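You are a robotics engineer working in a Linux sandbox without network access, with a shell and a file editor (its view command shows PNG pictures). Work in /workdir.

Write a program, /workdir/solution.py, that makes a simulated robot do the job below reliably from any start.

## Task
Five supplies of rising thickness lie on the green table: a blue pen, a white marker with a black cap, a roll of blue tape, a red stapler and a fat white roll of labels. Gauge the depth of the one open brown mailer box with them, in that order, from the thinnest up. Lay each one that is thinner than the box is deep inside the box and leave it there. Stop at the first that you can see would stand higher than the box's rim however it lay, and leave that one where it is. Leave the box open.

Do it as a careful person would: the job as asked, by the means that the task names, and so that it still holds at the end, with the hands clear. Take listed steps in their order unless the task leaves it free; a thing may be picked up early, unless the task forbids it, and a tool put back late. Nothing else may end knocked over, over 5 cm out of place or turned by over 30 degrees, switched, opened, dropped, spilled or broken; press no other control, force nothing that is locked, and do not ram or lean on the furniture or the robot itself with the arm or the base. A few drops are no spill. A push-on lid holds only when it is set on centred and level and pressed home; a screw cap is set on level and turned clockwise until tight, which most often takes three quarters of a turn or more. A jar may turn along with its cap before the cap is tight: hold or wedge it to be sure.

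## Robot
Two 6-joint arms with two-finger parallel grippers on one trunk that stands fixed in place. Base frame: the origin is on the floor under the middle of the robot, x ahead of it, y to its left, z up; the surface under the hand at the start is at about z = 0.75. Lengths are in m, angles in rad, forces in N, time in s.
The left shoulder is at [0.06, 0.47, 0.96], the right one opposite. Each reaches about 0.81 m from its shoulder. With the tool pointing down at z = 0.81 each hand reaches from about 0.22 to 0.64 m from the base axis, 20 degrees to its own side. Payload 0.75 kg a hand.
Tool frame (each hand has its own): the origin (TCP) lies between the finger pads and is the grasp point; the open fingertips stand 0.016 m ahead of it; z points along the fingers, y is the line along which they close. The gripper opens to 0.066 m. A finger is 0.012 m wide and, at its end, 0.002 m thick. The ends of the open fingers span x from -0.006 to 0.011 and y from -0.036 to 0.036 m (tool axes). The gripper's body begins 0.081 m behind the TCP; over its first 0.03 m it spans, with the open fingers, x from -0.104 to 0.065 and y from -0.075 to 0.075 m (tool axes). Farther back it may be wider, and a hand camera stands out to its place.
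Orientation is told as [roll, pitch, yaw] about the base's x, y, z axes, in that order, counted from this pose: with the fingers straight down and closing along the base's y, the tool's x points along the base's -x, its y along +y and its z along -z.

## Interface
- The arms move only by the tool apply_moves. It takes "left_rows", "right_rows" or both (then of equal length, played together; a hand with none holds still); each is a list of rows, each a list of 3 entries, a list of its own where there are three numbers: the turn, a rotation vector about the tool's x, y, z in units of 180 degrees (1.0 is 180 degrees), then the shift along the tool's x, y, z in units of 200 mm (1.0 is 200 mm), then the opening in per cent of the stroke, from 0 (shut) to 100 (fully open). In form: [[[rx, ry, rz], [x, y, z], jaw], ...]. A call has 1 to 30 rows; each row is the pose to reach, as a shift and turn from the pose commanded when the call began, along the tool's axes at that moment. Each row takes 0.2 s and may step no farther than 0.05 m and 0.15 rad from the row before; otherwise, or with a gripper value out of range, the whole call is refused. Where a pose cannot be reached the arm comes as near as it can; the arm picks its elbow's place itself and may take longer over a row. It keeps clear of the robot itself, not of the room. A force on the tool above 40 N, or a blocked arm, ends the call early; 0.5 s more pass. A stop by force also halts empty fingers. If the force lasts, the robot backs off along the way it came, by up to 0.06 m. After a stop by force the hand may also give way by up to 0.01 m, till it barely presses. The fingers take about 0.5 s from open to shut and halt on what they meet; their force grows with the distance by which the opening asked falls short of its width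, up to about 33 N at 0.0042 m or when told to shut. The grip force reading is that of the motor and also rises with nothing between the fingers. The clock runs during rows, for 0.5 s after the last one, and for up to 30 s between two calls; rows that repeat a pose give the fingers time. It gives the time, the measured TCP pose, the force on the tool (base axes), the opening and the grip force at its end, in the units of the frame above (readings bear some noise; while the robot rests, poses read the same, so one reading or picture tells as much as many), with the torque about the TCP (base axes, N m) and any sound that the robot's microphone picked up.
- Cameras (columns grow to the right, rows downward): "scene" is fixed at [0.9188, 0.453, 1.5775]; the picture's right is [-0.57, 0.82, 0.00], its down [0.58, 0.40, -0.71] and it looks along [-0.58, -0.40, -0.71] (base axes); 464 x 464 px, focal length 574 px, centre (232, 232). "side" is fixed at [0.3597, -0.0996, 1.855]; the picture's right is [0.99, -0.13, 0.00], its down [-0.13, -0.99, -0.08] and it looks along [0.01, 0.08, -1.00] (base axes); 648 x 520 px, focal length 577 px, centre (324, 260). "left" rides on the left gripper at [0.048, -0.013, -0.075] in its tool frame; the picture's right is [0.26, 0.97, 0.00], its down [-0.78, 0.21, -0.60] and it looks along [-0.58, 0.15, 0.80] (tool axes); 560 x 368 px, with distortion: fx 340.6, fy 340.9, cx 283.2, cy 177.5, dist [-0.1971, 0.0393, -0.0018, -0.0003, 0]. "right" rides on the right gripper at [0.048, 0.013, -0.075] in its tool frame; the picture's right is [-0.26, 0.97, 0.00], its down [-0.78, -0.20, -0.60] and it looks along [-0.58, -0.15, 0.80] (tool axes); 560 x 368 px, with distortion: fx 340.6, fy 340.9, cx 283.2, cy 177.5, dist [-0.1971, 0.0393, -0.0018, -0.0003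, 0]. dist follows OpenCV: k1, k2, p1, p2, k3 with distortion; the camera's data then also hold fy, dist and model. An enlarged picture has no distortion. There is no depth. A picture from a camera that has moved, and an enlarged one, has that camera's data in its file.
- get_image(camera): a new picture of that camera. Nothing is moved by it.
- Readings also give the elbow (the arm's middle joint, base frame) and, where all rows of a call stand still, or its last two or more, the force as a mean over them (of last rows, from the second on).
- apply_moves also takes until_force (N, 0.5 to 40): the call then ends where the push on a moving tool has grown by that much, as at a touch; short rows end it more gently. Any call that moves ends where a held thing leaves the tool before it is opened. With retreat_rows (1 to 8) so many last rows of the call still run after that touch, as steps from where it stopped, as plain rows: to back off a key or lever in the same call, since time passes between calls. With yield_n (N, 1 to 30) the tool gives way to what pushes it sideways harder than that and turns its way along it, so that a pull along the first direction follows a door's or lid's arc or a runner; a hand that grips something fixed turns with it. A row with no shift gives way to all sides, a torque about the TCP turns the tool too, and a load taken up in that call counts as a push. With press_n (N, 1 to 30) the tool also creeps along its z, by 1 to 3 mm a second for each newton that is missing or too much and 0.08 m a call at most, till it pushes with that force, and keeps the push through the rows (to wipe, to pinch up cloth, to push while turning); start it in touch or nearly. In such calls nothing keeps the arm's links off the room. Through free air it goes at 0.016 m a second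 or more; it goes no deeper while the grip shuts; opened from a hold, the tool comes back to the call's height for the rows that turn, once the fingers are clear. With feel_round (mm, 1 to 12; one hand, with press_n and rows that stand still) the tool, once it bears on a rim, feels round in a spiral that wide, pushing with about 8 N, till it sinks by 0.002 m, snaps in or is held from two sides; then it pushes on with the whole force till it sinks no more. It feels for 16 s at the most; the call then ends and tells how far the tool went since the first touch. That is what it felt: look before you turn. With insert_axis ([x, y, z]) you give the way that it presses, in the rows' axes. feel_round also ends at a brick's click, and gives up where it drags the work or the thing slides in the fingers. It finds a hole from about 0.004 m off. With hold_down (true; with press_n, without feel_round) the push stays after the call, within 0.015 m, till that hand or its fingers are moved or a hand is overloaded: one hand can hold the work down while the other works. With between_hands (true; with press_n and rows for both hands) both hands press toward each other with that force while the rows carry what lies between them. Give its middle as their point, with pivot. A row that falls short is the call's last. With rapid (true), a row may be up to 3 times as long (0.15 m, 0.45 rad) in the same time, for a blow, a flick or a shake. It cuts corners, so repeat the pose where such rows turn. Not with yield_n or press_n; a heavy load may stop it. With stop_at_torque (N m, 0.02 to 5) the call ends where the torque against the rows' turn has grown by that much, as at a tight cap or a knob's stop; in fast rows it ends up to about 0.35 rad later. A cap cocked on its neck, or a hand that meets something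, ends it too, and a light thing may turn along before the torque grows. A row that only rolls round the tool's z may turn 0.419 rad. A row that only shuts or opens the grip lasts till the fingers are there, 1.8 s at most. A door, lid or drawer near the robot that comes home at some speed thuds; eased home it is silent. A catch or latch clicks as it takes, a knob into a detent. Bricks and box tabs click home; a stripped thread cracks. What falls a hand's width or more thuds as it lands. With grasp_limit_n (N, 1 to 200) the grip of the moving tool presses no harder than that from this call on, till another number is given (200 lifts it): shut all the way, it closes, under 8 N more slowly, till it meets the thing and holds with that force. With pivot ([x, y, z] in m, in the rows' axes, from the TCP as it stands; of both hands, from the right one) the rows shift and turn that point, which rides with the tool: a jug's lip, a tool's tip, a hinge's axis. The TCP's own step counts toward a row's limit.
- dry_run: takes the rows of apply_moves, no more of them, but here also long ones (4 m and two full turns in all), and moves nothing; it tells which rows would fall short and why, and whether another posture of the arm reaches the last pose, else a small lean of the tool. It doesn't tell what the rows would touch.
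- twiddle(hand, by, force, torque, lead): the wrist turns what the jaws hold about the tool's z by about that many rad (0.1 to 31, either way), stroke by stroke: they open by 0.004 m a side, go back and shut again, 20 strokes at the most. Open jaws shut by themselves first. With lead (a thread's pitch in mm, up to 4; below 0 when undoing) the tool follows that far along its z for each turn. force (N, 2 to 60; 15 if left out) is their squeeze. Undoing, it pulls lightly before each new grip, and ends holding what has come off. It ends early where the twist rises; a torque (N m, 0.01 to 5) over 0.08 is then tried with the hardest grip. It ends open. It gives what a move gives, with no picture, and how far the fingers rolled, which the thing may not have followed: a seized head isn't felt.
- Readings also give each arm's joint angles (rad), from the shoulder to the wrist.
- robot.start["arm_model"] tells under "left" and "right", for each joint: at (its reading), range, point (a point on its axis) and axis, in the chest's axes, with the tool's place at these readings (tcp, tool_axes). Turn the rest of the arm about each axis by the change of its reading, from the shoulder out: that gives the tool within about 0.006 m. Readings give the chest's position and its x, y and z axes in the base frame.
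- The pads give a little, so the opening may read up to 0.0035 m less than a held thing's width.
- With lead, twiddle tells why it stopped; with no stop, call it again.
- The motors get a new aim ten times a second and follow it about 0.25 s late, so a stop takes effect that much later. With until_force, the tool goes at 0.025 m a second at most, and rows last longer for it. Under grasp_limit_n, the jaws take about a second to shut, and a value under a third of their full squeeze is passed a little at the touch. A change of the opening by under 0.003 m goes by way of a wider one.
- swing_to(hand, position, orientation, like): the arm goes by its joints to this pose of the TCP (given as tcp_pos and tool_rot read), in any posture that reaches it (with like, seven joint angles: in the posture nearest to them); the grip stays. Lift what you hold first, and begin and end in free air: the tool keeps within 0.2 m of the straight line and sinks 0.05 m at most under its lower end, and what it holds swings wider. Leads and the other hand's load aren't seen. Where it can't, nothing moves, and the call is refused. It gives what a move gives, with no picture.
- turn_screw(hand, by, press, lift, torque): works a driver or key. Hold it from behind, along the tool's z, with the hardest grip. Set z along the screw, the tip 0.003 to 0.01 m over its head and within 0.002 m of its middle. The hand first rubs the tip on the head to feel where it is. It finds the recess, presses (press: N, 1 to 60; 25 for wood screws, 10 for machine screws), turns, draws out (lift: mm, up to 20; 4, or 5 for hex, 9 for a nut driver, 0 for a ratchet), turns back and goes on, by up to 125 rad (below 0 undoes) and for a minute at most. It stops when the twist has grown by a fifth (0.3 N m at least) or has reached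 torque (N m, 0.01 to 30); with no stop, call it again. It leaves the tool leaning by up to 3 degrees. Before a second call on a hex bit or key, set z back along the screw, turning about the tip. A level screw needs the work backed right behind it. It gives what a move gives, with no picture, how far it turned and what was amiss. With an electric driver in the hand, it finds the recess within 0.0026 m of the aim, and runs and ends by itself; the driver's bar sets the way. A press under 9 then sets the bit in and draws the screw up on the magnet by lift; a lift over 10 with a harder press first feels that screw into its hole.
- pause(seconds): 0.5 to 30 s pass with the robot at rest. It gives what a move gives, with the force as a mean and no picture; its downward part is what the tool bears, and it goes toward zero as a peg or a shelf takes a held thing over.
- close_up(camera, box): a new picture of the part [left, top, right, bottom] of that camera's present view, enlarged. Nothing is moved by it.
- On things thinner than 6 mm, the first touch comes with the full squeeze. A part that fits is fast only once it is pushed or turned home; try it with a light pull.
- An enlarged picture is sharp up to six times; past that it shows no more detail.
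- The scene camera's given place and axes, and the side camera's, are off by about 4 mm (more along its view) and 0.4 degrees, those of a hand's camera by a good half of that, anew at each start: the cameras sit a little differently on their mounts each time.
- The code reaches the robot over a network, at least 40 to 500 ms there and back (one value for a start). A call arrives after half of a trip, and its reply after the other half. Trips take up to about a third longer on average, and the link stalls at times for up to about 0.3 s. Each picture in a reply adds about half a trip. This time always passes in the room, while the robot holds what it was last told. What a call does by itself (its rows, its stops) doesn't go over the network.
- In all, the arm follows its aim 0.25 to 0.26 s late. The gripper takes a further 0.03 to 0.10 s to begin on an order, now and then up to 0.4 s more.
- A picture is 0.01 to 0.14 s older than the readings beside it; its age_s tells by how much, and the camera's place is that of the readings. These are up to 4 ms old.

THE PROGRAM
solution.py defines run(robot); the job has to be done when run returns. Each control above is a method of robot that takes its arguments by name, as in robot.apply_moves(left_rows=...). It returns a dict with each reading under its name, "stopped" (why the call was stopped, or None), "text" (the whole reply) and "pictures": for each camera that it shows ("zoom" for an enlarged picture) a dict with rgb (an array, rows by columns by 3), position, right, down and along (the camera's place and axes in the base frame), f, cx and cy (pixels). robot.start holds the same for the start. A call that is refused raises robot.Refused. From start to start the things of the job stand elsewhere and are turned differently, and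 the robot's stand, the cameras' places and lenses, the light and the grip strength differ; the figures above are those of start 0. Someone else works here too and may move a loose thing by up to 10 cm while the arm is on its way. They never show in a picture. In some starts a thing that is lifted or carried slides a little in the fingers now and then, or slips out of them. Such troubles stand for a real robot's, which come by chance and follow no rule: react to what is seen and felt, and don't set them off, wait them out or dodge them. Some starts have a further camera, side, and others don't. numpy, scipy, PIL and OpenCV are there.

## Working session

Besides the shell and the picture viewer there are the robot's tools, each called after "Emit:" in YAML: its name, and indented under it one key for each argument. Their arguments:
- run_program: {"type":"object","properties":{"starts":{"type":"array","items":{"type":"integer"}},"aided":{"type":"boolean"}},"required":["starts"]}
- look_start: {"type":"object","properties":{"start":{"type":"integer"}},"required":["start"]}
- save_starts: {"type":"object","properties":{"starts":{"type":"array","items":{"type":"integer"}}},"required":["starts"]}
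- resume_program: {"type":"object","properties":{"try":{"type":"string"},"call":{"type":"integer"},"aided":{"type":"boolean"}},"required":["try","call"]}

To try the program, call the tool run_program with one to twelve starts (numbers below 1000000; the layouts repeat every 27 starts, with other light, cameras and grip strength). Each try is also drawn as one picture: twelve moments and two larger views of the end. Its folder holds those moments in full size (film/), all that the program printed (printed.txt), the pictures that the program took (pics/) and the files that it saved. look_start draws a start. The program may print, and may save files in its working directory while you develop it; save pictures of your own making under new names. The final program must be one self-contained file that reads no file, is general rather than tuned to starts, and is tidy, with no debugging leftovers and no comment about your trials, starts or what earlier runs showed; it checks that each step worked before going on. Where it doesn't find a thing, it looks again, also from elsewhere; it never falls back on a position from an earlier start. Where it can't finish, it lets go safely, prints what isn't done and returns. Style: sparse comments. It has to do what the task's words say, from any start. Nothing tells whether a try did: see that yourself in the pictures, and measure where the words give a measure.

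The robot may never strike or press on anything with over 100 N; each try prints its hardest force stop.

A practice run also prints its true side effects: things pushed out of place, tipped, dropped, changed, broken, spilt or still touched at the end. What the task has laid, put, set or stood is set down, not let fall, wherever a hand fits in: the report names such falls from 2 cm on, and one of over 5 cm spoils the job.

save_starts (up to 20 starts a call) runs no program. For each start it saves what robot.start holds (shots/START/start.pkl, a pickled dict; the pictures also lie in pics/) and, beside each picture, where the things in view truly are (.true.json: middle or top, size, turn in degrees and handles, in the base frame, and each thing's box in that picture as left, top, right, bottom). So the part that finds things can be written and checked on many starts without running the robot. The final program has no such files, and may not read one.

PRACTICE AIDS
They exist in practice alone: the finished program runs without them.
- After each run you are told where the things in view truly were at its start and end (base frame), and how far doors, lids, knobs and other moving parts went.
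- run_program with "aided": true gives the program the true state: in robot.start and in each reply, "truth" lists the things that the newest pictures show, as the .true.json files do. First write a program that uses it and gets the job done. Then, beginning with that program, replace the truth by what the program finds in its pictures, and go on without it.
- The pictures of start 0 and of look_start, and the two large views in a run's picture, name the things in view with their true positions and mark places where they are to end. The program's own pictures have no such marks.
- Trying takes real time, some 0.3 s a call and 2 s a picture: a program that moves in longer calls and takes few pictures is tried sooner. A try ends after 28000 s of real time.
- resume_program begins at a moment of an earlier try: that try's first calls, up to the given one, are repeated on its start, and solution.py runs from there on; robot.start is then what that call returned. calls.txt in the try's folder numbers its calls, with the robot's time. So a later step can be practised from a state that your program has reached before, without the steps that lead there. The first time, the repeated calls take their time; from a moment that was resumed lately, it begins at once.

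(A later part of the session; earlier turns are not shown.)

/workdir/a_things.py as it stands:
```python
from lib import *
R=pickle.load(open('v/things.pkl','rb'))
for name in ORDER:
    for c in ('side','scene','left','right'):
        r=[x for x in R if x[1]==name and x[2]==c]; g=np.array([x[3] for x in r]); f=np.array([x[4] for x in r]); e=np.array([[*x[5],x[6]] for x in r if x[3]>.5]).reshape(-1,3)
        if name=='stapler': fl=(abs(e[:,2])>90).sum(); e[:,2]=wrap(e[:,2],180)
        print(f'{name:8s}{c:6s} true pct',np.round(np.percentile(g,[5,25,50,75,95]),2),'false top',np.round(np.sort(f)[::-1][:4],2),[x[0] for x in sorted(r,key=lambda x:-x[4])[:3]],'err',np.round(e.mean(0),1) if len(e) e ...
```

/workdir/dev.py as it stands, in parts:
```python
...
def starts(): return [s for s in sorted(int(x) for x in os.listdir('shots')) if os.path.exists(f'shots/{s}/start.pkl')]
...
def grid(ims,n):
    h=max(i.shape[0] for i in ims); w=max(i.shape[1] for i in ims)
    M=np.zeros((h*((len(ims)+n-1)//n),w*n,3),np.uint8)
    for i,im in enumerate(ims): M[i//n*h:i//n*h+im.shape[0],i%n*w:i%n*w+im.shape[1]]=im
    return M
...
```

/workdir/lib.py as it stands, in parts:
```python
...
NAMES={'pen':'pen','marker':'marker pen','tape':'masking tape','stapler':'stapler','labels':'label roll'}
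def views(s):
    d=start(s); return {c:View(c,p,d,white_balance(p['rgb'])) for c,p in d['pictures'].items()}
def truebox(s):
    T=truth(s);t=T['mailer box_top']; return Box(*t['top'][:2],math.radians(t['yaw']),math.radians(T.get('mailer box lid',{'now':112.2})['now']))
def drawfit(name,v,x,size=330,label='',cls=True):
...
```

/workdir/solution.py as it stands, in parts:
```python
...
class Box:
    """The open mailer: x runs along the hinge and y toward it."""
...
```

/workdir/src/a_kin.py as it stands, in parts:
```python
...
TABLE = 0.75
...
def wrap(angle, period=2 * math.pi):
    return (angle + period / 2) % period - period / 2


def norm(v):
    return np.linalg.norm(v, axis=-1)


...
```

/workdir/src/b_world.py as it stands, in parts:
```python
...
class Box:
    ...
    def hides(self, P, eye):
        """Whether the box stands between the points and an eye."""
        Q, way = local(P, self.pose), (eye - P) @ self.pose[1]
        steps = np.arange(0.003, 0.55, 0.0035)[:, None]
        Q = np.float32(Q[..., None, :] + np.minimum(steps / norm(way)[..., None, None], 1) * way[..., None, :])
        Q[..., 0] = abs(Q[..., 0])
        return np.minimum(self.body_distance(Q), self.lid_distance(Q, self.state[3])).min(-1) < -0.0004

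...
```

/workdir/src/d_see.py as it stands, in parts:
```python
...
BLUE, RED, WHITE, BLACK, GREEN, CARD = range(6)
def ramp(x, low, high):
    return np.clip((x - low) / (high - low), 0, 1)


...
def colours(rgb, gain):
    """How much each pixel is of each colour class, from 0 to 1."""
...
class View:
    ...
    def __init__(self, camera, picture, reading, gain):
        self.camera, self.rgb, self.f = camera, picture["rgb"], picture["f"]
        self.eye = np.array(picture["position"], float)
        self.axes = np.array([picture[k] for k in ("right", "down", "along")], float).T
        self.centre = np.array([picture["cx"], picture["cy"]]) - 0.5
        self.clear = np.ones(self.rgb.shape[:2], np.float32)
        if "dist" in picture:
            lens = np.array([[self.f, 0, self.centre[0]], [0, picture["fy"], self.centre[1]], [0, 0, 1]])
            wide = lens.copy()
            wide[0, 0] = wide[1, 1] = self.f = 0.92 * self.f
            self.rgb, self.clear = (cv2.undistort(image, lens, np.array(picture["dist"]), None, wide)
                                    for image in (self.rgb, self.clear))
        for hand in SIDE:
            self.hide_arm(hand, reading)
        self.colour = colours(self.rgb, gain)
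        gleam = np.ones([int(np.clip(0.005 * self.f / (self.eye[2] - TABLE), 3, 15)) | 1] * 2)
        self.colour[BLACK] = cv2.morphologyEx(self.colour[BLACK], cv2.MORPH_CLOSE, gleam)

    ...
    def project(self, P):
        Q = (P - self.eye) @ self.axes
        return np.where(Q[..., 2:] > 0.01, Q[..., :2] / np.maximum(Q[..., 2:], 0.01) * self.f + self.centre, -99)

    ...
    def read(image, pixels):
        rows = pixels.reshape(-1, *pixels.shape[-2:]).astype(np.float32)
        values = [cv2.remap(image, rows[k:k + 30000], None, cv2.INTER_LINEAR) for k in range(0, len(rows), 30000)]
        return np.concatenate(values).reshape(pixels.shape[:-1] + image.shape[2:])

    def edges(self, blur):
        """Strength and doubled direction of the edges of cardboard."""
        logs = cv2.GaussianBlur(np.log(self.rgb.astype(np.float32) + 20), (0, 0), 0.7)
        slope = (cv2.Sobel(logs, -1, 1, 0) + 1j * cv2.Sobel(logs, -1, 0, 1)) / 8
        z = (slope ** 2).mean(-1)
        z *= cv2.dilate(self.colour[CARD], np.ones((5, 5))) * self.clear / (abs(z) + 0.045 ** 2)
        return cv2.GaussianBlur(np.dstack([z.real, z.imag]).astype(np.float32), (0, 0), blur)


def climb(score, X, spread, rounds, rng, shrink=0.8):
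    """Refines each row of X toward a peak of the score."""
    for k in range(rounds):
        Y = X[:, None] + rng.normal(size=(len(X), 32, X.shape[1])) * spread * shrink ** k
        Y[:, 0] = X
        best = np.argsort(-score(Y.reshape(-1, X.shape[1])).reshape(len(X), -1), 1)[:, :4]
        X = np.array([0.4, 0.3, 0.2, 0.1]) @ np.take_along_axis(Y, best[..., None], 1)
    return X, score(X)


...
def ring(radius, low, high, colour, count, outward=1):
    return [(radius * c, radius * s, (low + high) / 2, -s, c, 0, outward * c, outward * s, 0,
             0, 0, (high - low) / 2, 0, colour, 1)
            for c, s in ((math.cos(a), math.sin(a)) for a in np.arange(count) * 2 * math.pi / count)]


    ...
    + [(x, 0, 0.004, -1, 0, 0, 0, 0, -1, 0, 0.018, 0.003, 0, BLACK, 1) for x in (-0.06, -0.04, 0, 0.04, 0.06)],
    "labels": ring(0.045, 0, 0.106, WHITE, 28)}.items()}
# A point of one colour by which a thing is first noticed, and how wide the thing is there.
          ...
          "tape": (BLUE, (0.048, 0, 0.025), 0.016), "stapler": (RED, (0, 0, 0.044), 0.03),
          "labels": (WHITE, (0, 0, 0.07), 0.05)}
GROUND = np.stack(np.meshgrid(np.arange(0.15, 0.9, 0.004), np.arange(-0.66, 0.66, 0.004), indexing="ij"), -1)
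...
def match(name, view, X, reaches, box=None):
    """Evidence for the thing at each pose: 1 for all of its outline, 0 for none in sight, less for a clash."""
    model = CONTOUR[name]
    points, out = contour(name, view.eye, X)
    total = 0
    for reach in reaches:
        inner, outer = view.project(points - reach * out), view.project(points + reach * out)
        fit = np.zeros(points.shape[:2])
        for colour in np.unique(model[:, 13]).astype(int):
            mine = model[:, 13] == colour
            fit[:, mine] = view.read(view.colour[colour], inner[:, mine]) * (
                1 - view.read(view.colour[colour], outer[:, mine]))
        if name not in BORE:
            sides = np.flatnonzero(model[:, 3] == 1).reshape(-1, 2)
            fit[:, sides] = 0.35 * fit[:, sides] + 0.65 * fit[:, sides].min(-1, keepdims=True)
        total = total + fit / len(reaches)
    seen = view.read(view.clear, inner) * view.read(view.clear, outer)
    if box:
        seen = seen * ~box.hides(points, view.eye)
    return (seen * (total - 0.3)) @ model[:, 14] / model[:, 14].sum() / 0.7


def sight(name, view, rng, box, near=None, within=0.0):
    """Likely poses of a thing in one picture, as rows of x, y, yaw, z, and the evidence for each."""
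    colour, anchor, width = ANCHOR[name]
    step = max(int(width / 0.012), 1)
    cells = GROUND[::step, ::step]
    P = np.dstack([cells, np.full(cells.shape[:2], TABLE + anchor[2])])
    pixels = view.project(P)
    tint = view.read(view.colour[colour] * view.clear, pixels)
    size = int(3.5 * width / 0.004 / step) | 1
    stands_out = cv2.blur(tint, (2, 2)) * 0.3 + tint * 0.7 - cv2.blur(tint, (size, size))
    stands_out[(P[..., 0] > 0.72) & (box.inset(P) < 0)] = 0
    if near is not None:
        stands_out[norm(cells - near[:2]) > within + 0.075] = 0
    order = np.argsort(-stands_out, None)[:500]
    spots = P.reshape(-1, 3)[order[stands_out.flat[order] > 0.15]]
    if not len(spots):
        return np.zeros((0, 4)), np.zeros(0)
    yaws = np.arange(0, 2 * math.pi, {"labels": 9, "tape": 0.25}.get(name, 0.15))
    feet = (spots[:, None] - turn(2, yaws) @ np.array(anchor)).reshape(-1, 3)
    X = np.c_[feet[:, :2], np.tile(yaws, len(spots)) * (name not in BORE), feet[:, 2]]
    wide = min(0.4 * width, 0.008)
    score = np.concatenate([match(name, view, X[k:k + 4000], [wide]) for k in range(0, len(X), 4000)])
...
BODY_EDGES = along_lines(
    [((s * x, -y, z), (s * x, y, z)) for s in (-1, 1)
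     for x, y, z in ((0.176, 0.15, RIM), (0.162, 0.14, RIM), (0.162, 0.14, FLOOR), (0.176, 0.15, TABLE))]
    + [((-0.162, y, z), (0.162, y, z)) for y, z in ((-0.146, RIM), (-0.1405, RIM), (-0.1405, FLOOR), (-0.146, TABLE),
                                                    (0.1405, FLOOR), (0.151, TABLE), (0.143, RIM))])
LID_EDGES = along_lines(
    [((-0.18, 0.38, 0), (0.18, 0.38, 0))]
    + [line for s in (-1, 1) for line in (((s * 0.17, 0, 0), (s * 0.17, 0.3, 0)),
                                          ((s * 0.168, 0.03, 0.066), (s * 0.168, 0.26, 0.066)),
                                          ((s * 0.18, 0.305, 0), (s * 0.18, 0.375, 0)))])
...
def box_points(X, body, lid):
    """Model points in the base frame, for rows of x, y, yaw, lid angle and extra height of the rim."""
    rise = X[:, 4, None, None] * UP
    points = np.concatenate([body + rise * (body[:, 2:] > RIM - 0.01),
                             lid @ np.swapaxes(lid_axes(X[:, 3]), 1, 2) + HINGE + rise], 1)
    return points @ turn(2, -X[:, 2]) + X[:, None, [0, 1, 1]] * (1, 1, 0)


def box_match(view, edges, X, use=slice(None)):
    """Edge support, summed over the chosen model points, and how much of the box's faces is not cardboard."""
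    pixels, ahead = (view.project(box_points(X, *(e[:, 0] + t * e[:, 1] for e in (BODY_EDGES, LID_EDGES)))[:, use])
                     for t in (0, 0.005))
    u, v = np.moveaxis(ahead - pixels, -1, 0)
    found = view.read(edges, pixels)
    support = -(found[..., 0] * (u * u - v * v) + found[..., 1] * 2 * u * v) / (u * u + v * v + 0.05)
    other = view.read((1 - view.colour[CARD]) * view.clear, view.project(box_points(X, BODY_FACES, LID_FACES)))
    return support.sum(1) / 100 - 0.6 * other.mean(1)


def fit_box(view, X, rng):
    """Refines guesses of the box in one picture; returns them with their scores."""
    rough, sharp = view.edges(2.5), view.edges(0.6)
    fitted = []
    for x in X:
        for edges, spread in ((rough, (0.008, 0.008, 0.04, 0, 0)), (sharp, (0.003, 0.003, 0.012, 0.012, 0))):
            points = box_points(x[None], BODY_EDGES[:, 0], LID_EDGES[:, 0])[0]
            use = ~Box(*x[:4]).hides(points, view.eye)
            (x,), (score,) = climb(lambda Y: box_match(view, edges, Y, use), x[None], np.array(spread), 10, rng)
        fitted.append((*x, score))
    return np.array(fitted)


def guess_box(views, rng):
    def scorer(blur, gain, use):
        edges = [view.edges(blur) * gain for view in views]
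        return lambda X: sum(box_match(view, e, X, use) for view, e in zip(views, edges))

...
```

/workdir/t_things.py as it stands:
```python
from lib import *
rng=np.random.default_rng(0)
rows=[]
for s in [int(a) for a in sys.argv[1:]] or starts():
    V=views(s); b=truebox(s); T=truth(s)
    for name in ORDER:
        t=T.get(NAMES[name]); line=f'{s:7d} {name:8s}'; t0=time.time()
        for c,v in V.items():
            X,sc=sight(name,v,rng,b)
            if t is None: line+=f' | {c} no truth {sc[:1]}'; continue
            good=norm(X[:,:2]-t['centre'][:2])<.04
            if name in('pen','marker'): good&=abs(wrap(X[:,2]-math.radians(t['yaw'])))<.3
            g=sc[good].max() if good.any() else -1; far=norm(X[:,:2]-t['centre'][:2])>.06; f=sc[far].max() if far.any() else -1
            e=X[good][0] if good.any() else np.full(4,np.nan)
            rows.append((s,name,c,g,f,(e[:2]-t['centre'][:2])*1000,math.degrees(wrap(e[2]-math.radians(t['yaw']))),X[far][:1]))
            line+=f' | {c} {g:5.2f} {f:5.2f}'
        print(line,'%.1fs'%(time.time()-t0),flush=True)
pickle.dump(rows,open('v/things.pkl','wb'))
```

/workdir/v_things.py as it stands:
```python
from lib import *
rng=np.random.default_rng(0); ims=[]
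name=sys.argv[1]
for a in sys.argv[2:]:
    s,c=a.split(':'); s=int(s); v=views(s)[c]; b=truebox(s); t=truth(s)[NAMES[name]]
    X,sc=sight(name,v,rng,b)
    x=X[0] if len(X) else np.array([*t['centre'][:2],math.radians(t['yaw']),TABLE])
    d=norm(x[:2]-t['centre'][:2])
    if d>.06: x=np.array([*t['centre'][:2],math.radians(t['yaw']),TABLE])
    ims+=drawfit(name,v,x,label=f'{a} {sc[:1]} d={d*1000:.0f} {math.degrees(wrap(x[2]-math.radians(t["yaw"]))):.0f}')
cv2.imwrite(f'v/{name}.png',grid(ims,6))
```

```bash
cd /workdir && python - <<'E'
p='/workdir/src/d_see.py'; s=open(p).read()
old=s[s.index("    def edges(self, blur):"):s.index("def climb(")]
s=s.replace(old,'''    def edges(self, colour, blur):
        """Strength and doubled direction of the edges in and around a colour."""
        if (colour, blur) not in self.maps:
            logs = cv2.GaussianBlur(np.log(self.rgb.astype(np.float32) + 20), (0, 0), 0.7)
            z = (((cv2.Sobel(logs, -1, 1, 0) + 1j * cv2.Sobel(logs, -1, 0, 1)) / 8) ** 2).mean(-1)
            faint = 0.045 if colour == CARD else 0.02
            z *= cv2.dilate(self.colour[colour], np.ones((5, 5))) * self.clear / (abs(z) + faint ** 2)
            self.maps[colour, blur] = cv2.GaussianBlur(np.float32(np.dstack([z.real, z.imag])), (0, 0), blur)
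        return self.maps[colour, blur]

    def support(self, edges, P, ahead):
        """How well an edge runs from each point toward the point ahead of it."""
        pixels = self.project(P)
        u, v = np.moveaxis(self.project(ahead) - pixels, -1, 0)
        found = self.read(edges, pixels)
        return (found[..., 0] * (v * v - u * u) - found[..., 1] * 2 * u * v) / (u * u + v * v + 0.05)


''')
s=s.replace("        self.colour = colours(self.rgb, gain)\n","        self.colour, self.maps = colours(self.rgb, gain), {}\n")
old=s[s.index("    pixels, ahead = (view.project(box_points"):s.index("    other = view.read((1 - view.colour[CARD])")]
s=s.replace(old,'''    support = view.support(edges, *(box_points(X, *(e[:, 0] + t * e[:, 1] for e in (BODY_EDGES, LID_EDGES)))[:, use]
                                    for t in (0, 0.005)))
''')
s=s.replace("view.edges(2.5), view.edges(0.6)","view.edges(CARD, 2.5), view.edges(CARD, 0.6)").replace("view.edges(blur)","view.edges(CARD, blur)")
s=s.replace('''"labels": ring(0.045, 0, 0.106, WHITE, 28)}''','''"labels": ring(0.045, 0, 0.106, WHITE, 20) + ring(0.044, 0.106, 0.106, WHITE, 18)
    + [(0, 0, z, 0, 0, 1, s, s, 0, 0, 0, 0, 0.045, WHITE, 1) for z in (0.025, 0.055, 0.085) for s in (-1, 1)]}''')
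s=s.replace('''            fit[:, mine] = view.read(view.colour[colour], inner[:, mine]) * (
                1 - view.read(view.colour[colour], outer[:, mine]))
''','''            fit[:, mine] = view.read(view.colour[colour], inner[:, mine])
            if name == "labels":
                blur = round(0.3 * reach * view.f / (view.eye[2] - TABLE), 1)
                fit *= ramp(view.support(view.edges(WHITE, blur), points, points + 0.005 * model[:, 3:6]), 0, 0.55)
            else:
                fit[:, mine] *= 1 - view.read(view.colour[colour], outer[:, mine])
''')
s=s.replace('''    order = np.argsort(-stands_out, None)[:500]''','''    order = np.argsort(-stands_out, None)[:9000 if name == "labels" else 500]''')
s=s.replace('''    stands_out[(P[..., 0] > 0.72)''','''    if name == "labels":
        stands_out = tint
    stands_out[(P[..., 0] > 0.72)''')
s=s.replace('"labels": (WHITE, (0, 0, 0.07), 0.05)','"labels": (WHITE, (0, 0, 0.09), 0.03)')
open(p,'w').write(s)
s=open('/workdir/lib.py').read()
s+='''
_truth=truth; _pool={}
def truth(s):
    if not _pool:
        for k in starts(): _pool.setdefault(k%27,{}).update(_truth(k))
    return {**_pool[s%27],**_truth(s)}
'''
open('/workdir/lib.py','w').write(s)
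E
sed -i 's/for name in ORDER:/for name in os.environ.get("N",",".join(ORDER)).split(","):/' t_things.py a_things.py
export N=labels; (OMP_NUM_THREADS=1 python t_things.py > v/o1.txt; python a_things.py) ; cut -c1-120 v/o1.txt | head -56; python v_things.py labels 0:scene 2:side 3:side 4:side 5:scene 9:side 10:side 20:side 26:side 1:scene 4:scene 23:scene
```

```text
labels  side   true pct [-1.    0.26  0.57  0.75  0.9 ] false top [0.62 0.41 0.4  0.36] [19, 32, 234567] err [ 0.6 -0.8 90. ] [3.2 5.1 0. ] 
labels  scene  true pct [-1.    0.27  0.63  0.82  0.9 ] false top [0.32 0.29 0.28 0.27] [18, 4, 1] err [ 0.8 -0.7 90. ] [4.9 9.3 0. ] 
labels  left   true pct [-1. -1. -1. -1. -1.] false top [0.3  0.29 0.27 0.26] [2, 24, 29] err   
labels  right  true pct [-1.   -1.   -1.   -1.    0.37] false top [0.27 0.19 0.18 0.17] [234567, 14, 26] err [-0.4 -3.4 90. ] [0. 0. 0.] 
      0 labels   | scene -1.00  0.18 | right -1.00  0.09 | left -1.00  0.19 | side  0.19  0.33 0.4s
      1 labels   | scene -1.00  0.28 | right -1.00  0.04 | left -1.00  0.09 | side  0.53  0.13 0.4s
      2 labels   | scene  0.71  0.24 | right -1.00  0.13 | left -1.00  0.30 | side  0.57  0.12 0.4s
      3 labels   | scene -1.00  0.27 | right -1.00  0.09 | left -1.00  0.22 | side  0.31  0.16 0.4s
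      4 labels   | scene  0.32  0.29 | right  0.08  0.12 | left -1.00  0.21 | side  0.69  0.13 0.4s
      5 labels   | scene  0.79  0.13 | right  0.54  0.17 | left -1.00  0.15 | side  0.60  0.14 0.5s
      6 labels   | scene  0.76  0.08 | right -1.00  0.07 | left -1.00  0.19 | side  0.68  0.17 0.4s
      7 labels   | scene  0.90  0.14 | right  0.33  0.07 | left -1.00  0.09 | side -1.00  0.18 0.4s
      8 labels   | scene  0.83  0.13 | right -1.00  0.15 | left -1.00  0.14 | side -1.00  0.16 0.4s
      9 labels   | scene -1.00  0.21 | right -1.00  0.10 | left -1.00  0.15 | side  0.48  0.25 0.5s
     10 labels   | scene -1.00  0.20 | right -1.00  0.13 | left -1.00  0.17 | side  0.37  0.36 0.5s
     12 labels   | scene  0.79  0.22 | right -1.00  0.01 | left -1.00  0.26 | side  0.27  0.29 0.5s
     13 labels   | scene  0.73  0.07 | right -1.00  0.06 | left -1.00  0.14 | side -1.00  0.18 0.5s
     14 labels   | scene  0.22  0.22 | right  0.10  0.19 | left -1.00  0.23 | side  0.26  0.13 0.4s
     15 labels   | scene  0.65  0.24 | right  0.04  0.10 | left -1.00  0.20 | side -1.00  0.23 0.4s
     16 labels   | scene  0.79  0.09 | right -1.00  0.08 | left -1.00  0.17 | side  0.04  0.16 0.4s
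     17 labels   | scene no truth [0.183] | right no truth [0.251] | left no truth [0.174] | side no truth [0.665] 0.4s
     18 labels   | scene  0.82  0.32 | right -1.00  0.12 | left -1.00  0.21 | side  0.79  0.28 0.5s
     19 labels   | scene  0.65  0.25 | right -1.00  0.06 | left -1.00  0.18 | side  0.87  0.62 0.4s
     20 labels   | scene  0.83  0.13 | right -1.00  0.02 | left -1.00  0.19 | side  0.55  0.24 0.5s
     21 labels   | scene -1.00  0.17 | right -1.00  0.00 | left -1.00  0.03 | side  0.61  0.24 0.4s
     22 labels   | scene  0.19 -0.11 | right -1.00  0.08 | left -1.00  0.26 | side -1.00  0.12 0.4s
     23 labels   | scene  0.54  0.03 | right -1.00  0.16 | left -1.00  0.25 | side  0.78  0.22 0.5s
     24 labels   | scene -1.00  0.07 | right -1.00  0.01 | left -1.00  0.29 | side -1.00  0.27 0.4s
     25 labels   | scene no truth [0.752] | right no truth [0.147] | left no truth [0.159] | side no truth [0.465] 0.4s
     26 labels   | scene  0.62  0.12 | right -1.00  0.18 | left -1.00  0.19 | side  0.59  0.19 0.4s
     27 labels   | scene  0.86  0.12 | right -1.00  0.13 | left -1.00  0.17 | side -1.00  0.13 0.4s
     28 labels   | scene  0.84  0.05 | right -1.00  0.14 | left -1.00  0.12 | side  0.96  0.32 0.4s
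     29 labels   | scene  0.28  0.12 | right -1.00  0.07 | left -1.00  0.27 | side  0.58  0.19 0.4s
     30 labels   | scene  0.91  0.08 | right -1.00  0.11 | left -1.00  0.24 | side  0.83  0.13 0.4s
     31 labels   | scene  0.11  0.04 | right  0.03  0.10 | left -1.00  0.24 | side  0.75  0.28 0.4s
     32 labels   | scene  0.82  0.20 | right  0.42  0.16 | left -1.00  0.10 | side  0.57  0.41 0.4s
     33 labels   | scene  0.86  0.21 | right  0.32  0.10 | left -1.00  0.08 | side  0.99  0.14 0.4s
     35 labels   | scene  0.83  0.08 | right -1.00  0.11 | left -1.00  0.11 | side  0.72  0.22 0.4s
     36 labels   | scene  0.86  0.14 | right -1.00  0.00 | left -1.00  0.16 | side  0.69  0.27 0.4s
     37 labels   | scene  0.47  0.13 | right -1.00  0.01 | left -1.00  0.26 | side  0.73  0.12 0.4s
     39 labels   | scene  0.62  0.25 | right -1.00  0.12 | left -1.00  0.21 | side -1.00  0.08 0.4s
   1001 labels   | scene  0.64  0.15 | right -1.00  0.03 | left -1.00  0.13 | side  0.53  0.13 0.4s
   2503 labels   | scene  0.89  0.11 | right -1.00  0.05 | left -1.00  0.12 | side  0.27  0.26 0.4s
   7777 labels   | scene  0.61  0.22 | right -1.00  0.10 | left -1.00  0.21 | side  0.58  0.29 0.4s
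  20011 labels   | scene  0.67  0.22 | right -1.00  0.00 | left -1.00  0.19 | side  0.59  0.13 0.4s
  33333 labels   | scene -1.00  0.10 | right -1.00  0.10 | left -1.00  0.14 | side  0.81  0.31 0.4s
  45002 labels   | scene  0.83  0.13 | right  0.44  0.05 | left -1.00  0.16 | side  0.39  0.10 0.4s
  56789 labels   | scene  0.95  0.22 | right -1.00  0.17 | left -1.00  0.25 | side  0.56  0.27 0.4s
  70001 labels   | scene no truth [0.106] | right no truth [0.151] | left no truth [0.117] | side no truth [0.672] 0.4s
  88888 labels   | scene  0.64  0.12 | right -1.00  0.05 | left -1.00  0.18 | side  0.92  0.20 0.4s
 100003 labels   | scene  0.13  0.06 | right -1.00  0.15 | left -1.00  0.24 | side -1.00  0.12 0.4s
 234567 labels   | scene  0.49  0.08 | right  0.26  0.27 | left -1.00  0.20 | side  0.76  0.40 0.4s
 345679 labels   | scene no truth [0.174] | right no truth [0.124] | left no truth [0.252] | side no truth [0.7] 0.4s
 456790 labels   | scene  0.61  0.17 | right  0.02  0.14 | left -1.00  0.21 | side  0.82  0.18 0.4s
 567891 labels   | scene  0.58  0.09 | right -1.00  0.06 | left -1.00  0.13 | side  0.86  0.31 0.4s
 678902 labels   | scene -1.00  0.20 | right -1.00  0.12 | left -1.00  0.19 | side  0.42  0.19 0.4s
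 789013 labels   | scene  0.50  0.17 | right -1.00  0.15 | left -1.00  0.18 | side -1.00  0.19 0.4s
 890124 labels   | scene  0.61  0.13 | right  0.22  0.07 | left -1.00  0.22 | side  0.85  0.16 0.4s
 901235 labels   | scene  0.62  0.06 | right -1.00  0.12 | left -1.00  0.18 | side  0.51  0.27 0.4s
 999999 labels   | scene  0.86  0.11 | right -1.00  0.14 | left -1.00  0.21 | side  0.79  0.21 0.4s
```

View /workdir/v/labels.png

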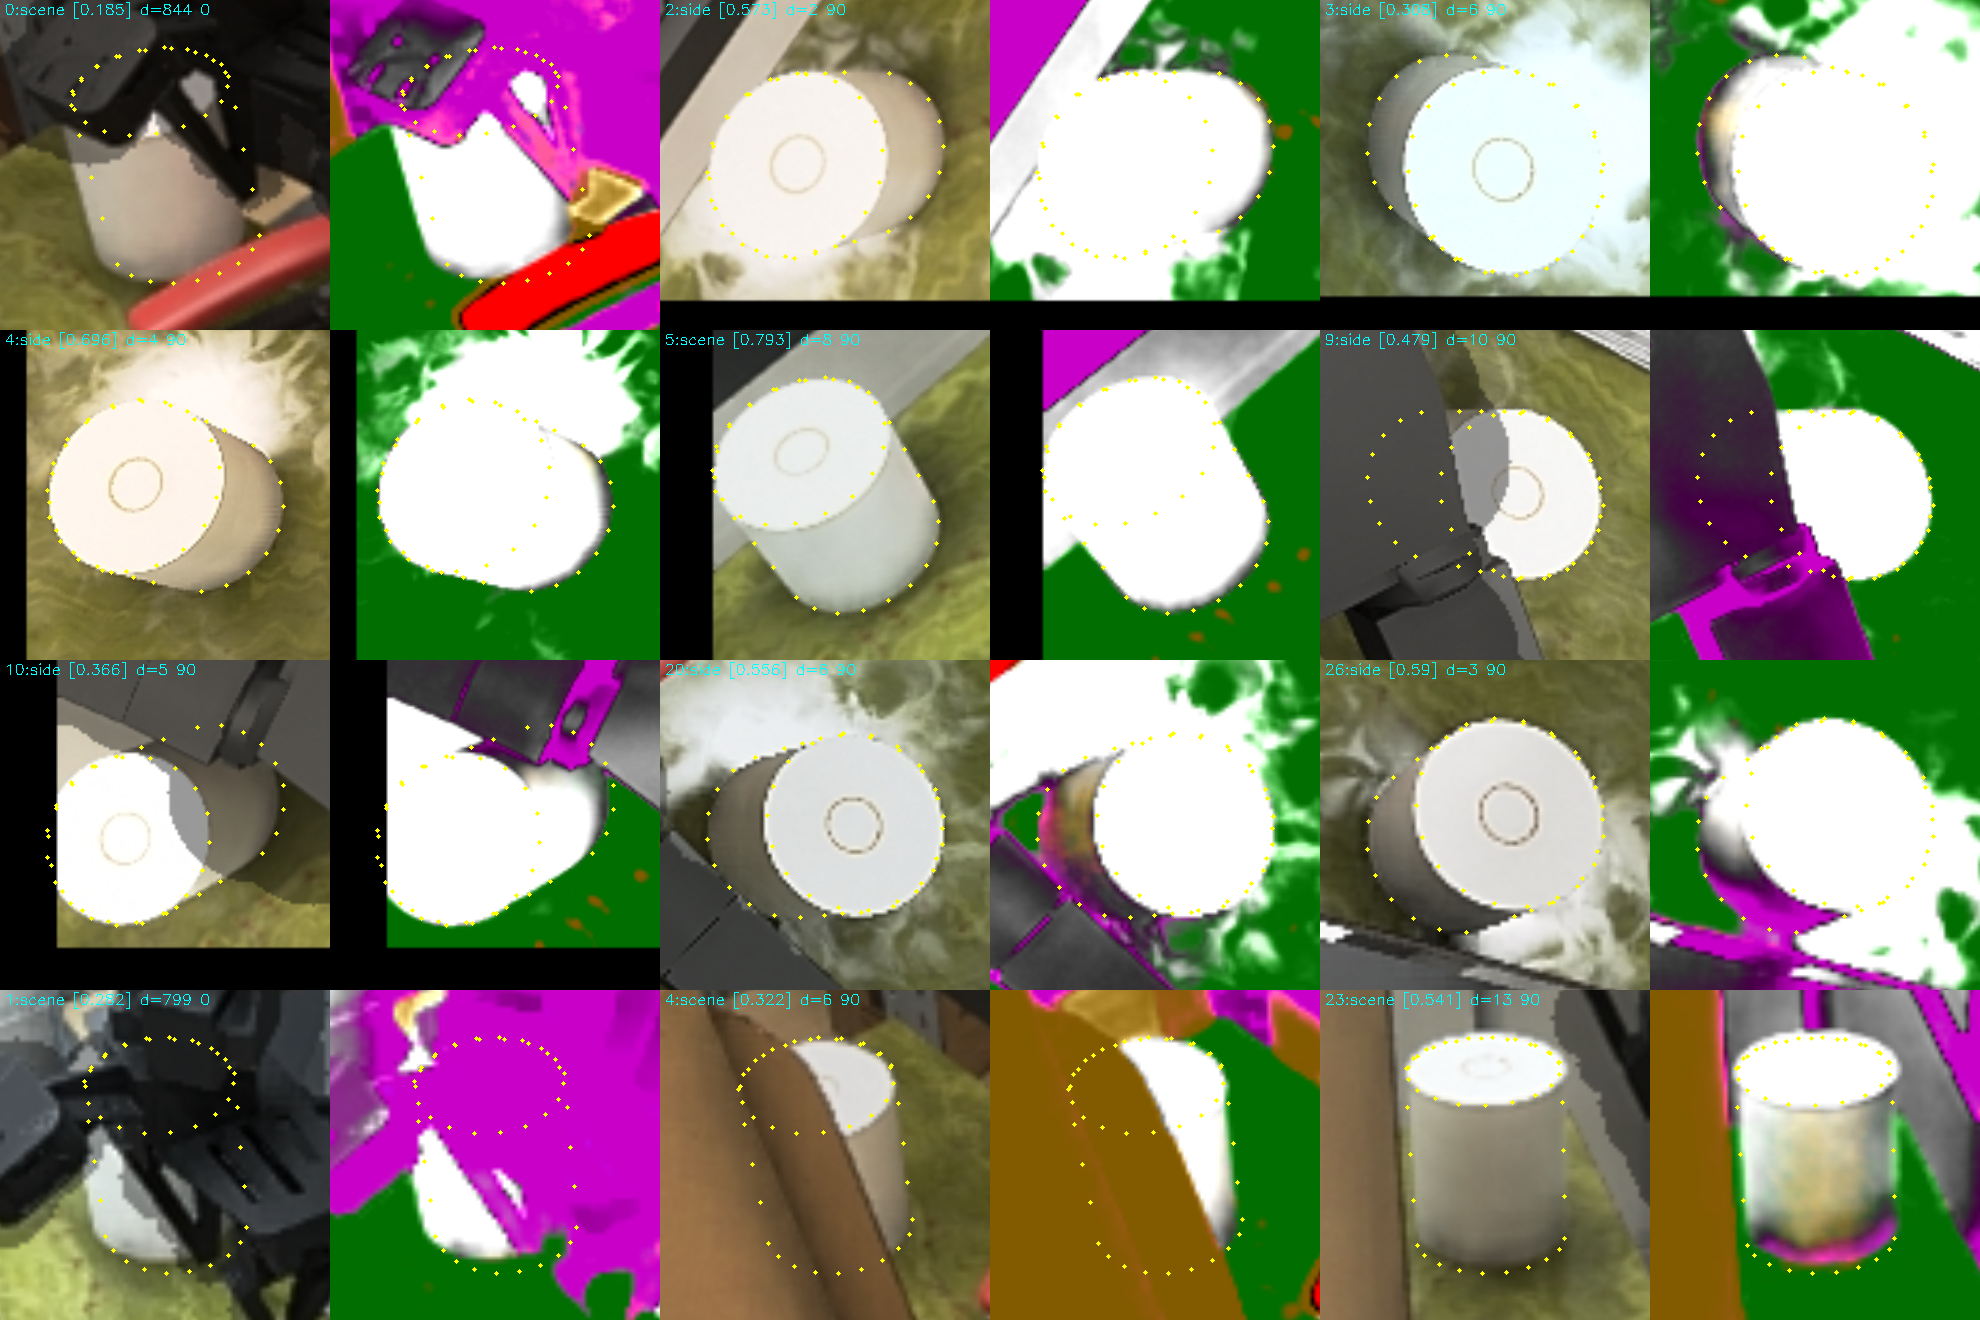

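```bash
cd /workdir && cat > v_false.py <<'E'
from lib import *
rng=np.random.default_rng(0); ims=[]
for a in sys.argv[1:]:
    name,s,c=a.split(':'); s=int(s); v=views(s)[c]; b=truebox(s); t=truth(s)[NAMES[name]]
    X,sc=sight(name,v,rng,b); far=norm(X[:,:2]-t['centre'][:2])>.06
    if far.any(): ims+=drawfit(name,v,X[far][0],label=f'{a} {sc[far][0]:.2f} {X[far][0][:2]}')
cv2.imwrite(f'v/a.png',grid(ims,6))
E
python v_false.py labels:19:side labels:32:side labels:234567:side labels:10:side pen:234567:scene pen:901235:scene pen:678902:right pen:14:right marker:3:scene marker:37:scene marker:27:side stapler:14:scene
```

```text
(no output)
```

View /workdir/v/a.png

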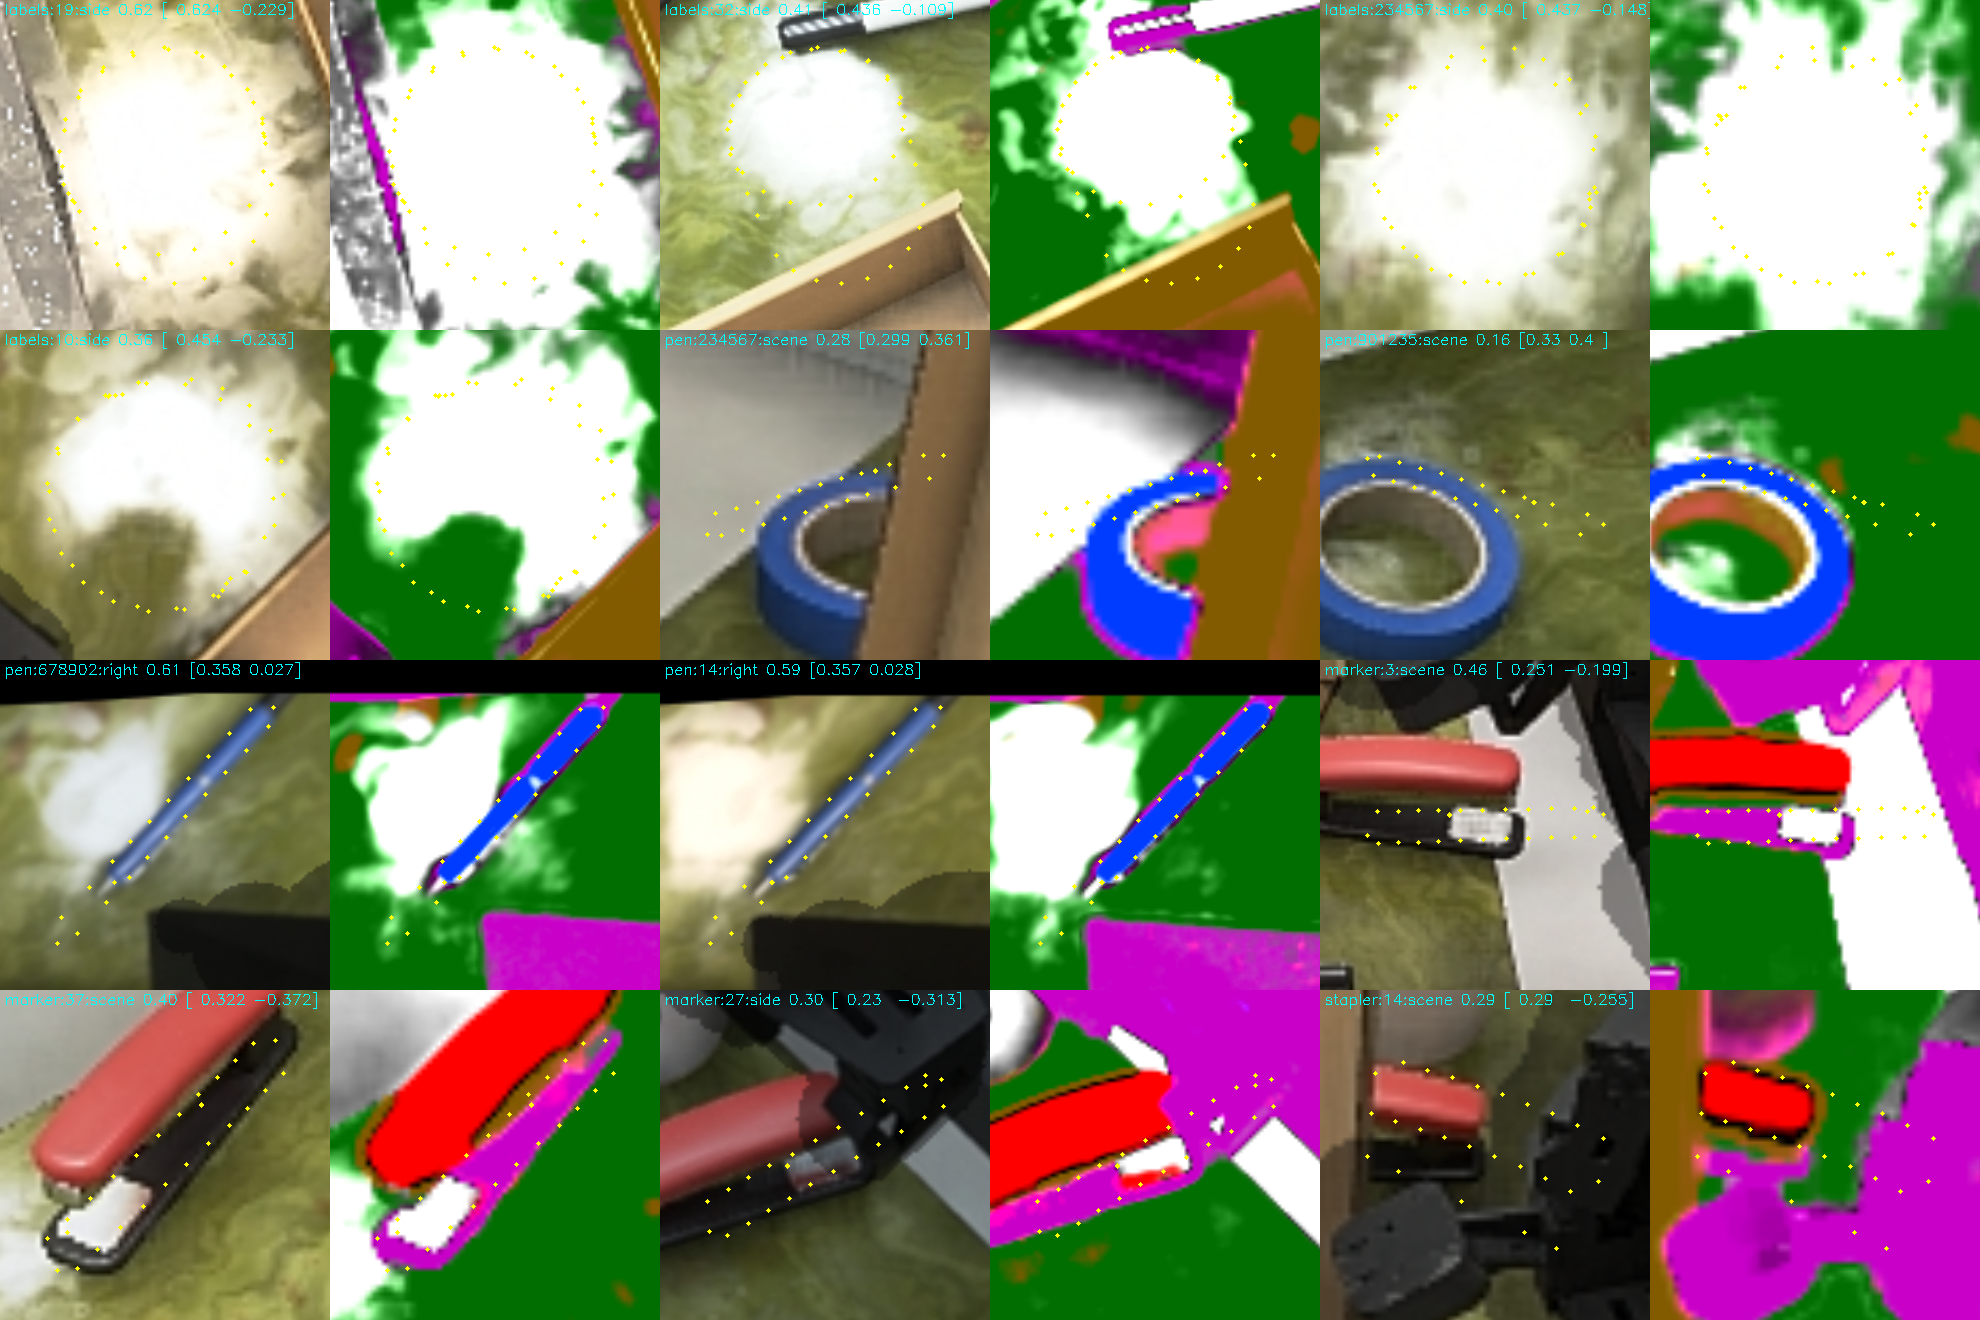

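```bash
cd /workdir && python - <<'E'
p='/workdir/src/d_see.py'; s=open(p).read()
s=s.replace('''                blur = round(0.3 * reach * view.f / (view.eye[2] - TABLE), 1)
                fit *= ramp(view.support(view.edges(WHITE, blur), points, points + 0.005 * model[:, 3:6]), 0, 0.55)
''','''                edges = view.edges(WHITE, round(0.3 * reach * view.f / (view.eye[2] - TABLE), 1))
                on, within = (view.support(edges, P, P + 0.005 * model[:, 3:6])
                              for P in (points, points - (reach + 0.005) * out))
                fit *= ramp(on - np.maximum(within, 0), 0, 0.5)
''')
open(p,'w').write(s)
E
cat >> lib.py <<'E'
def drawbox(v,x,k=2,c=(255,0,0),im=None):
    if im is None: im=cv2.resize(v.rgb[:,:,::-1],None,fx=k,fy=k,interpolation=cv2.INTER_CUBIC)
    x=np.r_[x,0][:5]; P=box_points(x[None],BODY_EDGES[:,0],LID_EDGES[:,0])[0]; P=P[~Box(*x[:4]).hides(P,v.eye)]
    for p in v.project(P): cv2.circle(im,tuple(((p+.5)*k).round().astype(int).tolist()),2,c,-1)
    return im
E
cat > v_box.py <<'E'
from lib import *
rng=np.random.default_rng(0); ims=[]
for s in map(int,sys.argv[1:]):
    v=views(s)['scene']; F=fit_box(v,guess_box([v],rng),rng); F=F[np.argsort(-F[:,5])]
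    far=(norm(F[:,:2]-F[0,:2])>.03)|(abs(wrap(F[:,2]-F[0,2]))>.3); print(s,F[0],F[far][0],truebox(s).state)
    ims.append(drawbox(v,F[far][0,:5],1.5,(0,0,255),drawbox(v,F[0,:5],1.5)))
cv2.imwrite('v/a.png',grid(ims,3))
E
export N=labels; (OMP_NUM_THREADS=1 python t_things.py > v/o1.txt; python a_things.py) & OMP_NUM_THREADS=1 python v_box.py 23 21 0 18 13 19; wait
```

```text
23 [ 0.612 -0.028  3.011  1.963  0.     0.299] [ 0.583 -0.324  2.985  1.959  0.     0.297] [ 0.62  -0.026  3.002  1.958]
21 [0.579 0.085 3.343 1.966 0.    0.247] [0.562 0.05  4.913 1.956 0.    0.178] [ 0.587  0.08  -2.95   1.958]
0 [ 0.64  -0.023  0.085  1.949  0.     0.264] [ 0.614 -0.005  4.813  1.95   0.     0.228] [ 0.64  -0.015  0.105  1.958]
18 [ 0.689 -0.142  0.095  1.963  0.     0.245] [ 0.653 -0.146  0.134  1.957  0.     0.231] [ 0.714 -0.131  0.087  1.958]
13 [ 0.549 -0.024  4.806  1.951  0.     0.27 ] [ 0.603 -0.016  4.827  1.938  0.     0.142] [ 0.55  -0.018 -1.466  1.958]
19 [ 0.627 -0.008  0.07   1.958  0.     0.276] [ 0.673 -0.005  0.039  1.962  0.     0.233] [ 0.629 -0.006  0.035  1.965]
labels  side   true pct [-1.    0.26  0.54  0.72  0.82] false top [0.5  0.36 0.3  0.27] [19, 32, 234567] err [ 0.7 -0.5 90. ] [3.1 5.2 0. ] 
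labels  scene  true pct [-1.    0.19  0.6   0.72  0.8 ] false top [0.26 0.24 0.21 0.19] [4, 1, 20011] err [ 1.   0.1 90. ] [5.3 9.1 0. ] 
labels  left   true pct [-1. -1. -1. -1. -1.] false top [0.24 0.23 0.22 0.22] [56789, 12, 100003] err   
labels  right  true pct [-1.   -1.   -1.   -1.    0.35] false top [0.13 0.13 0.1  0.09] [100003, 234567, 7777] err   
```

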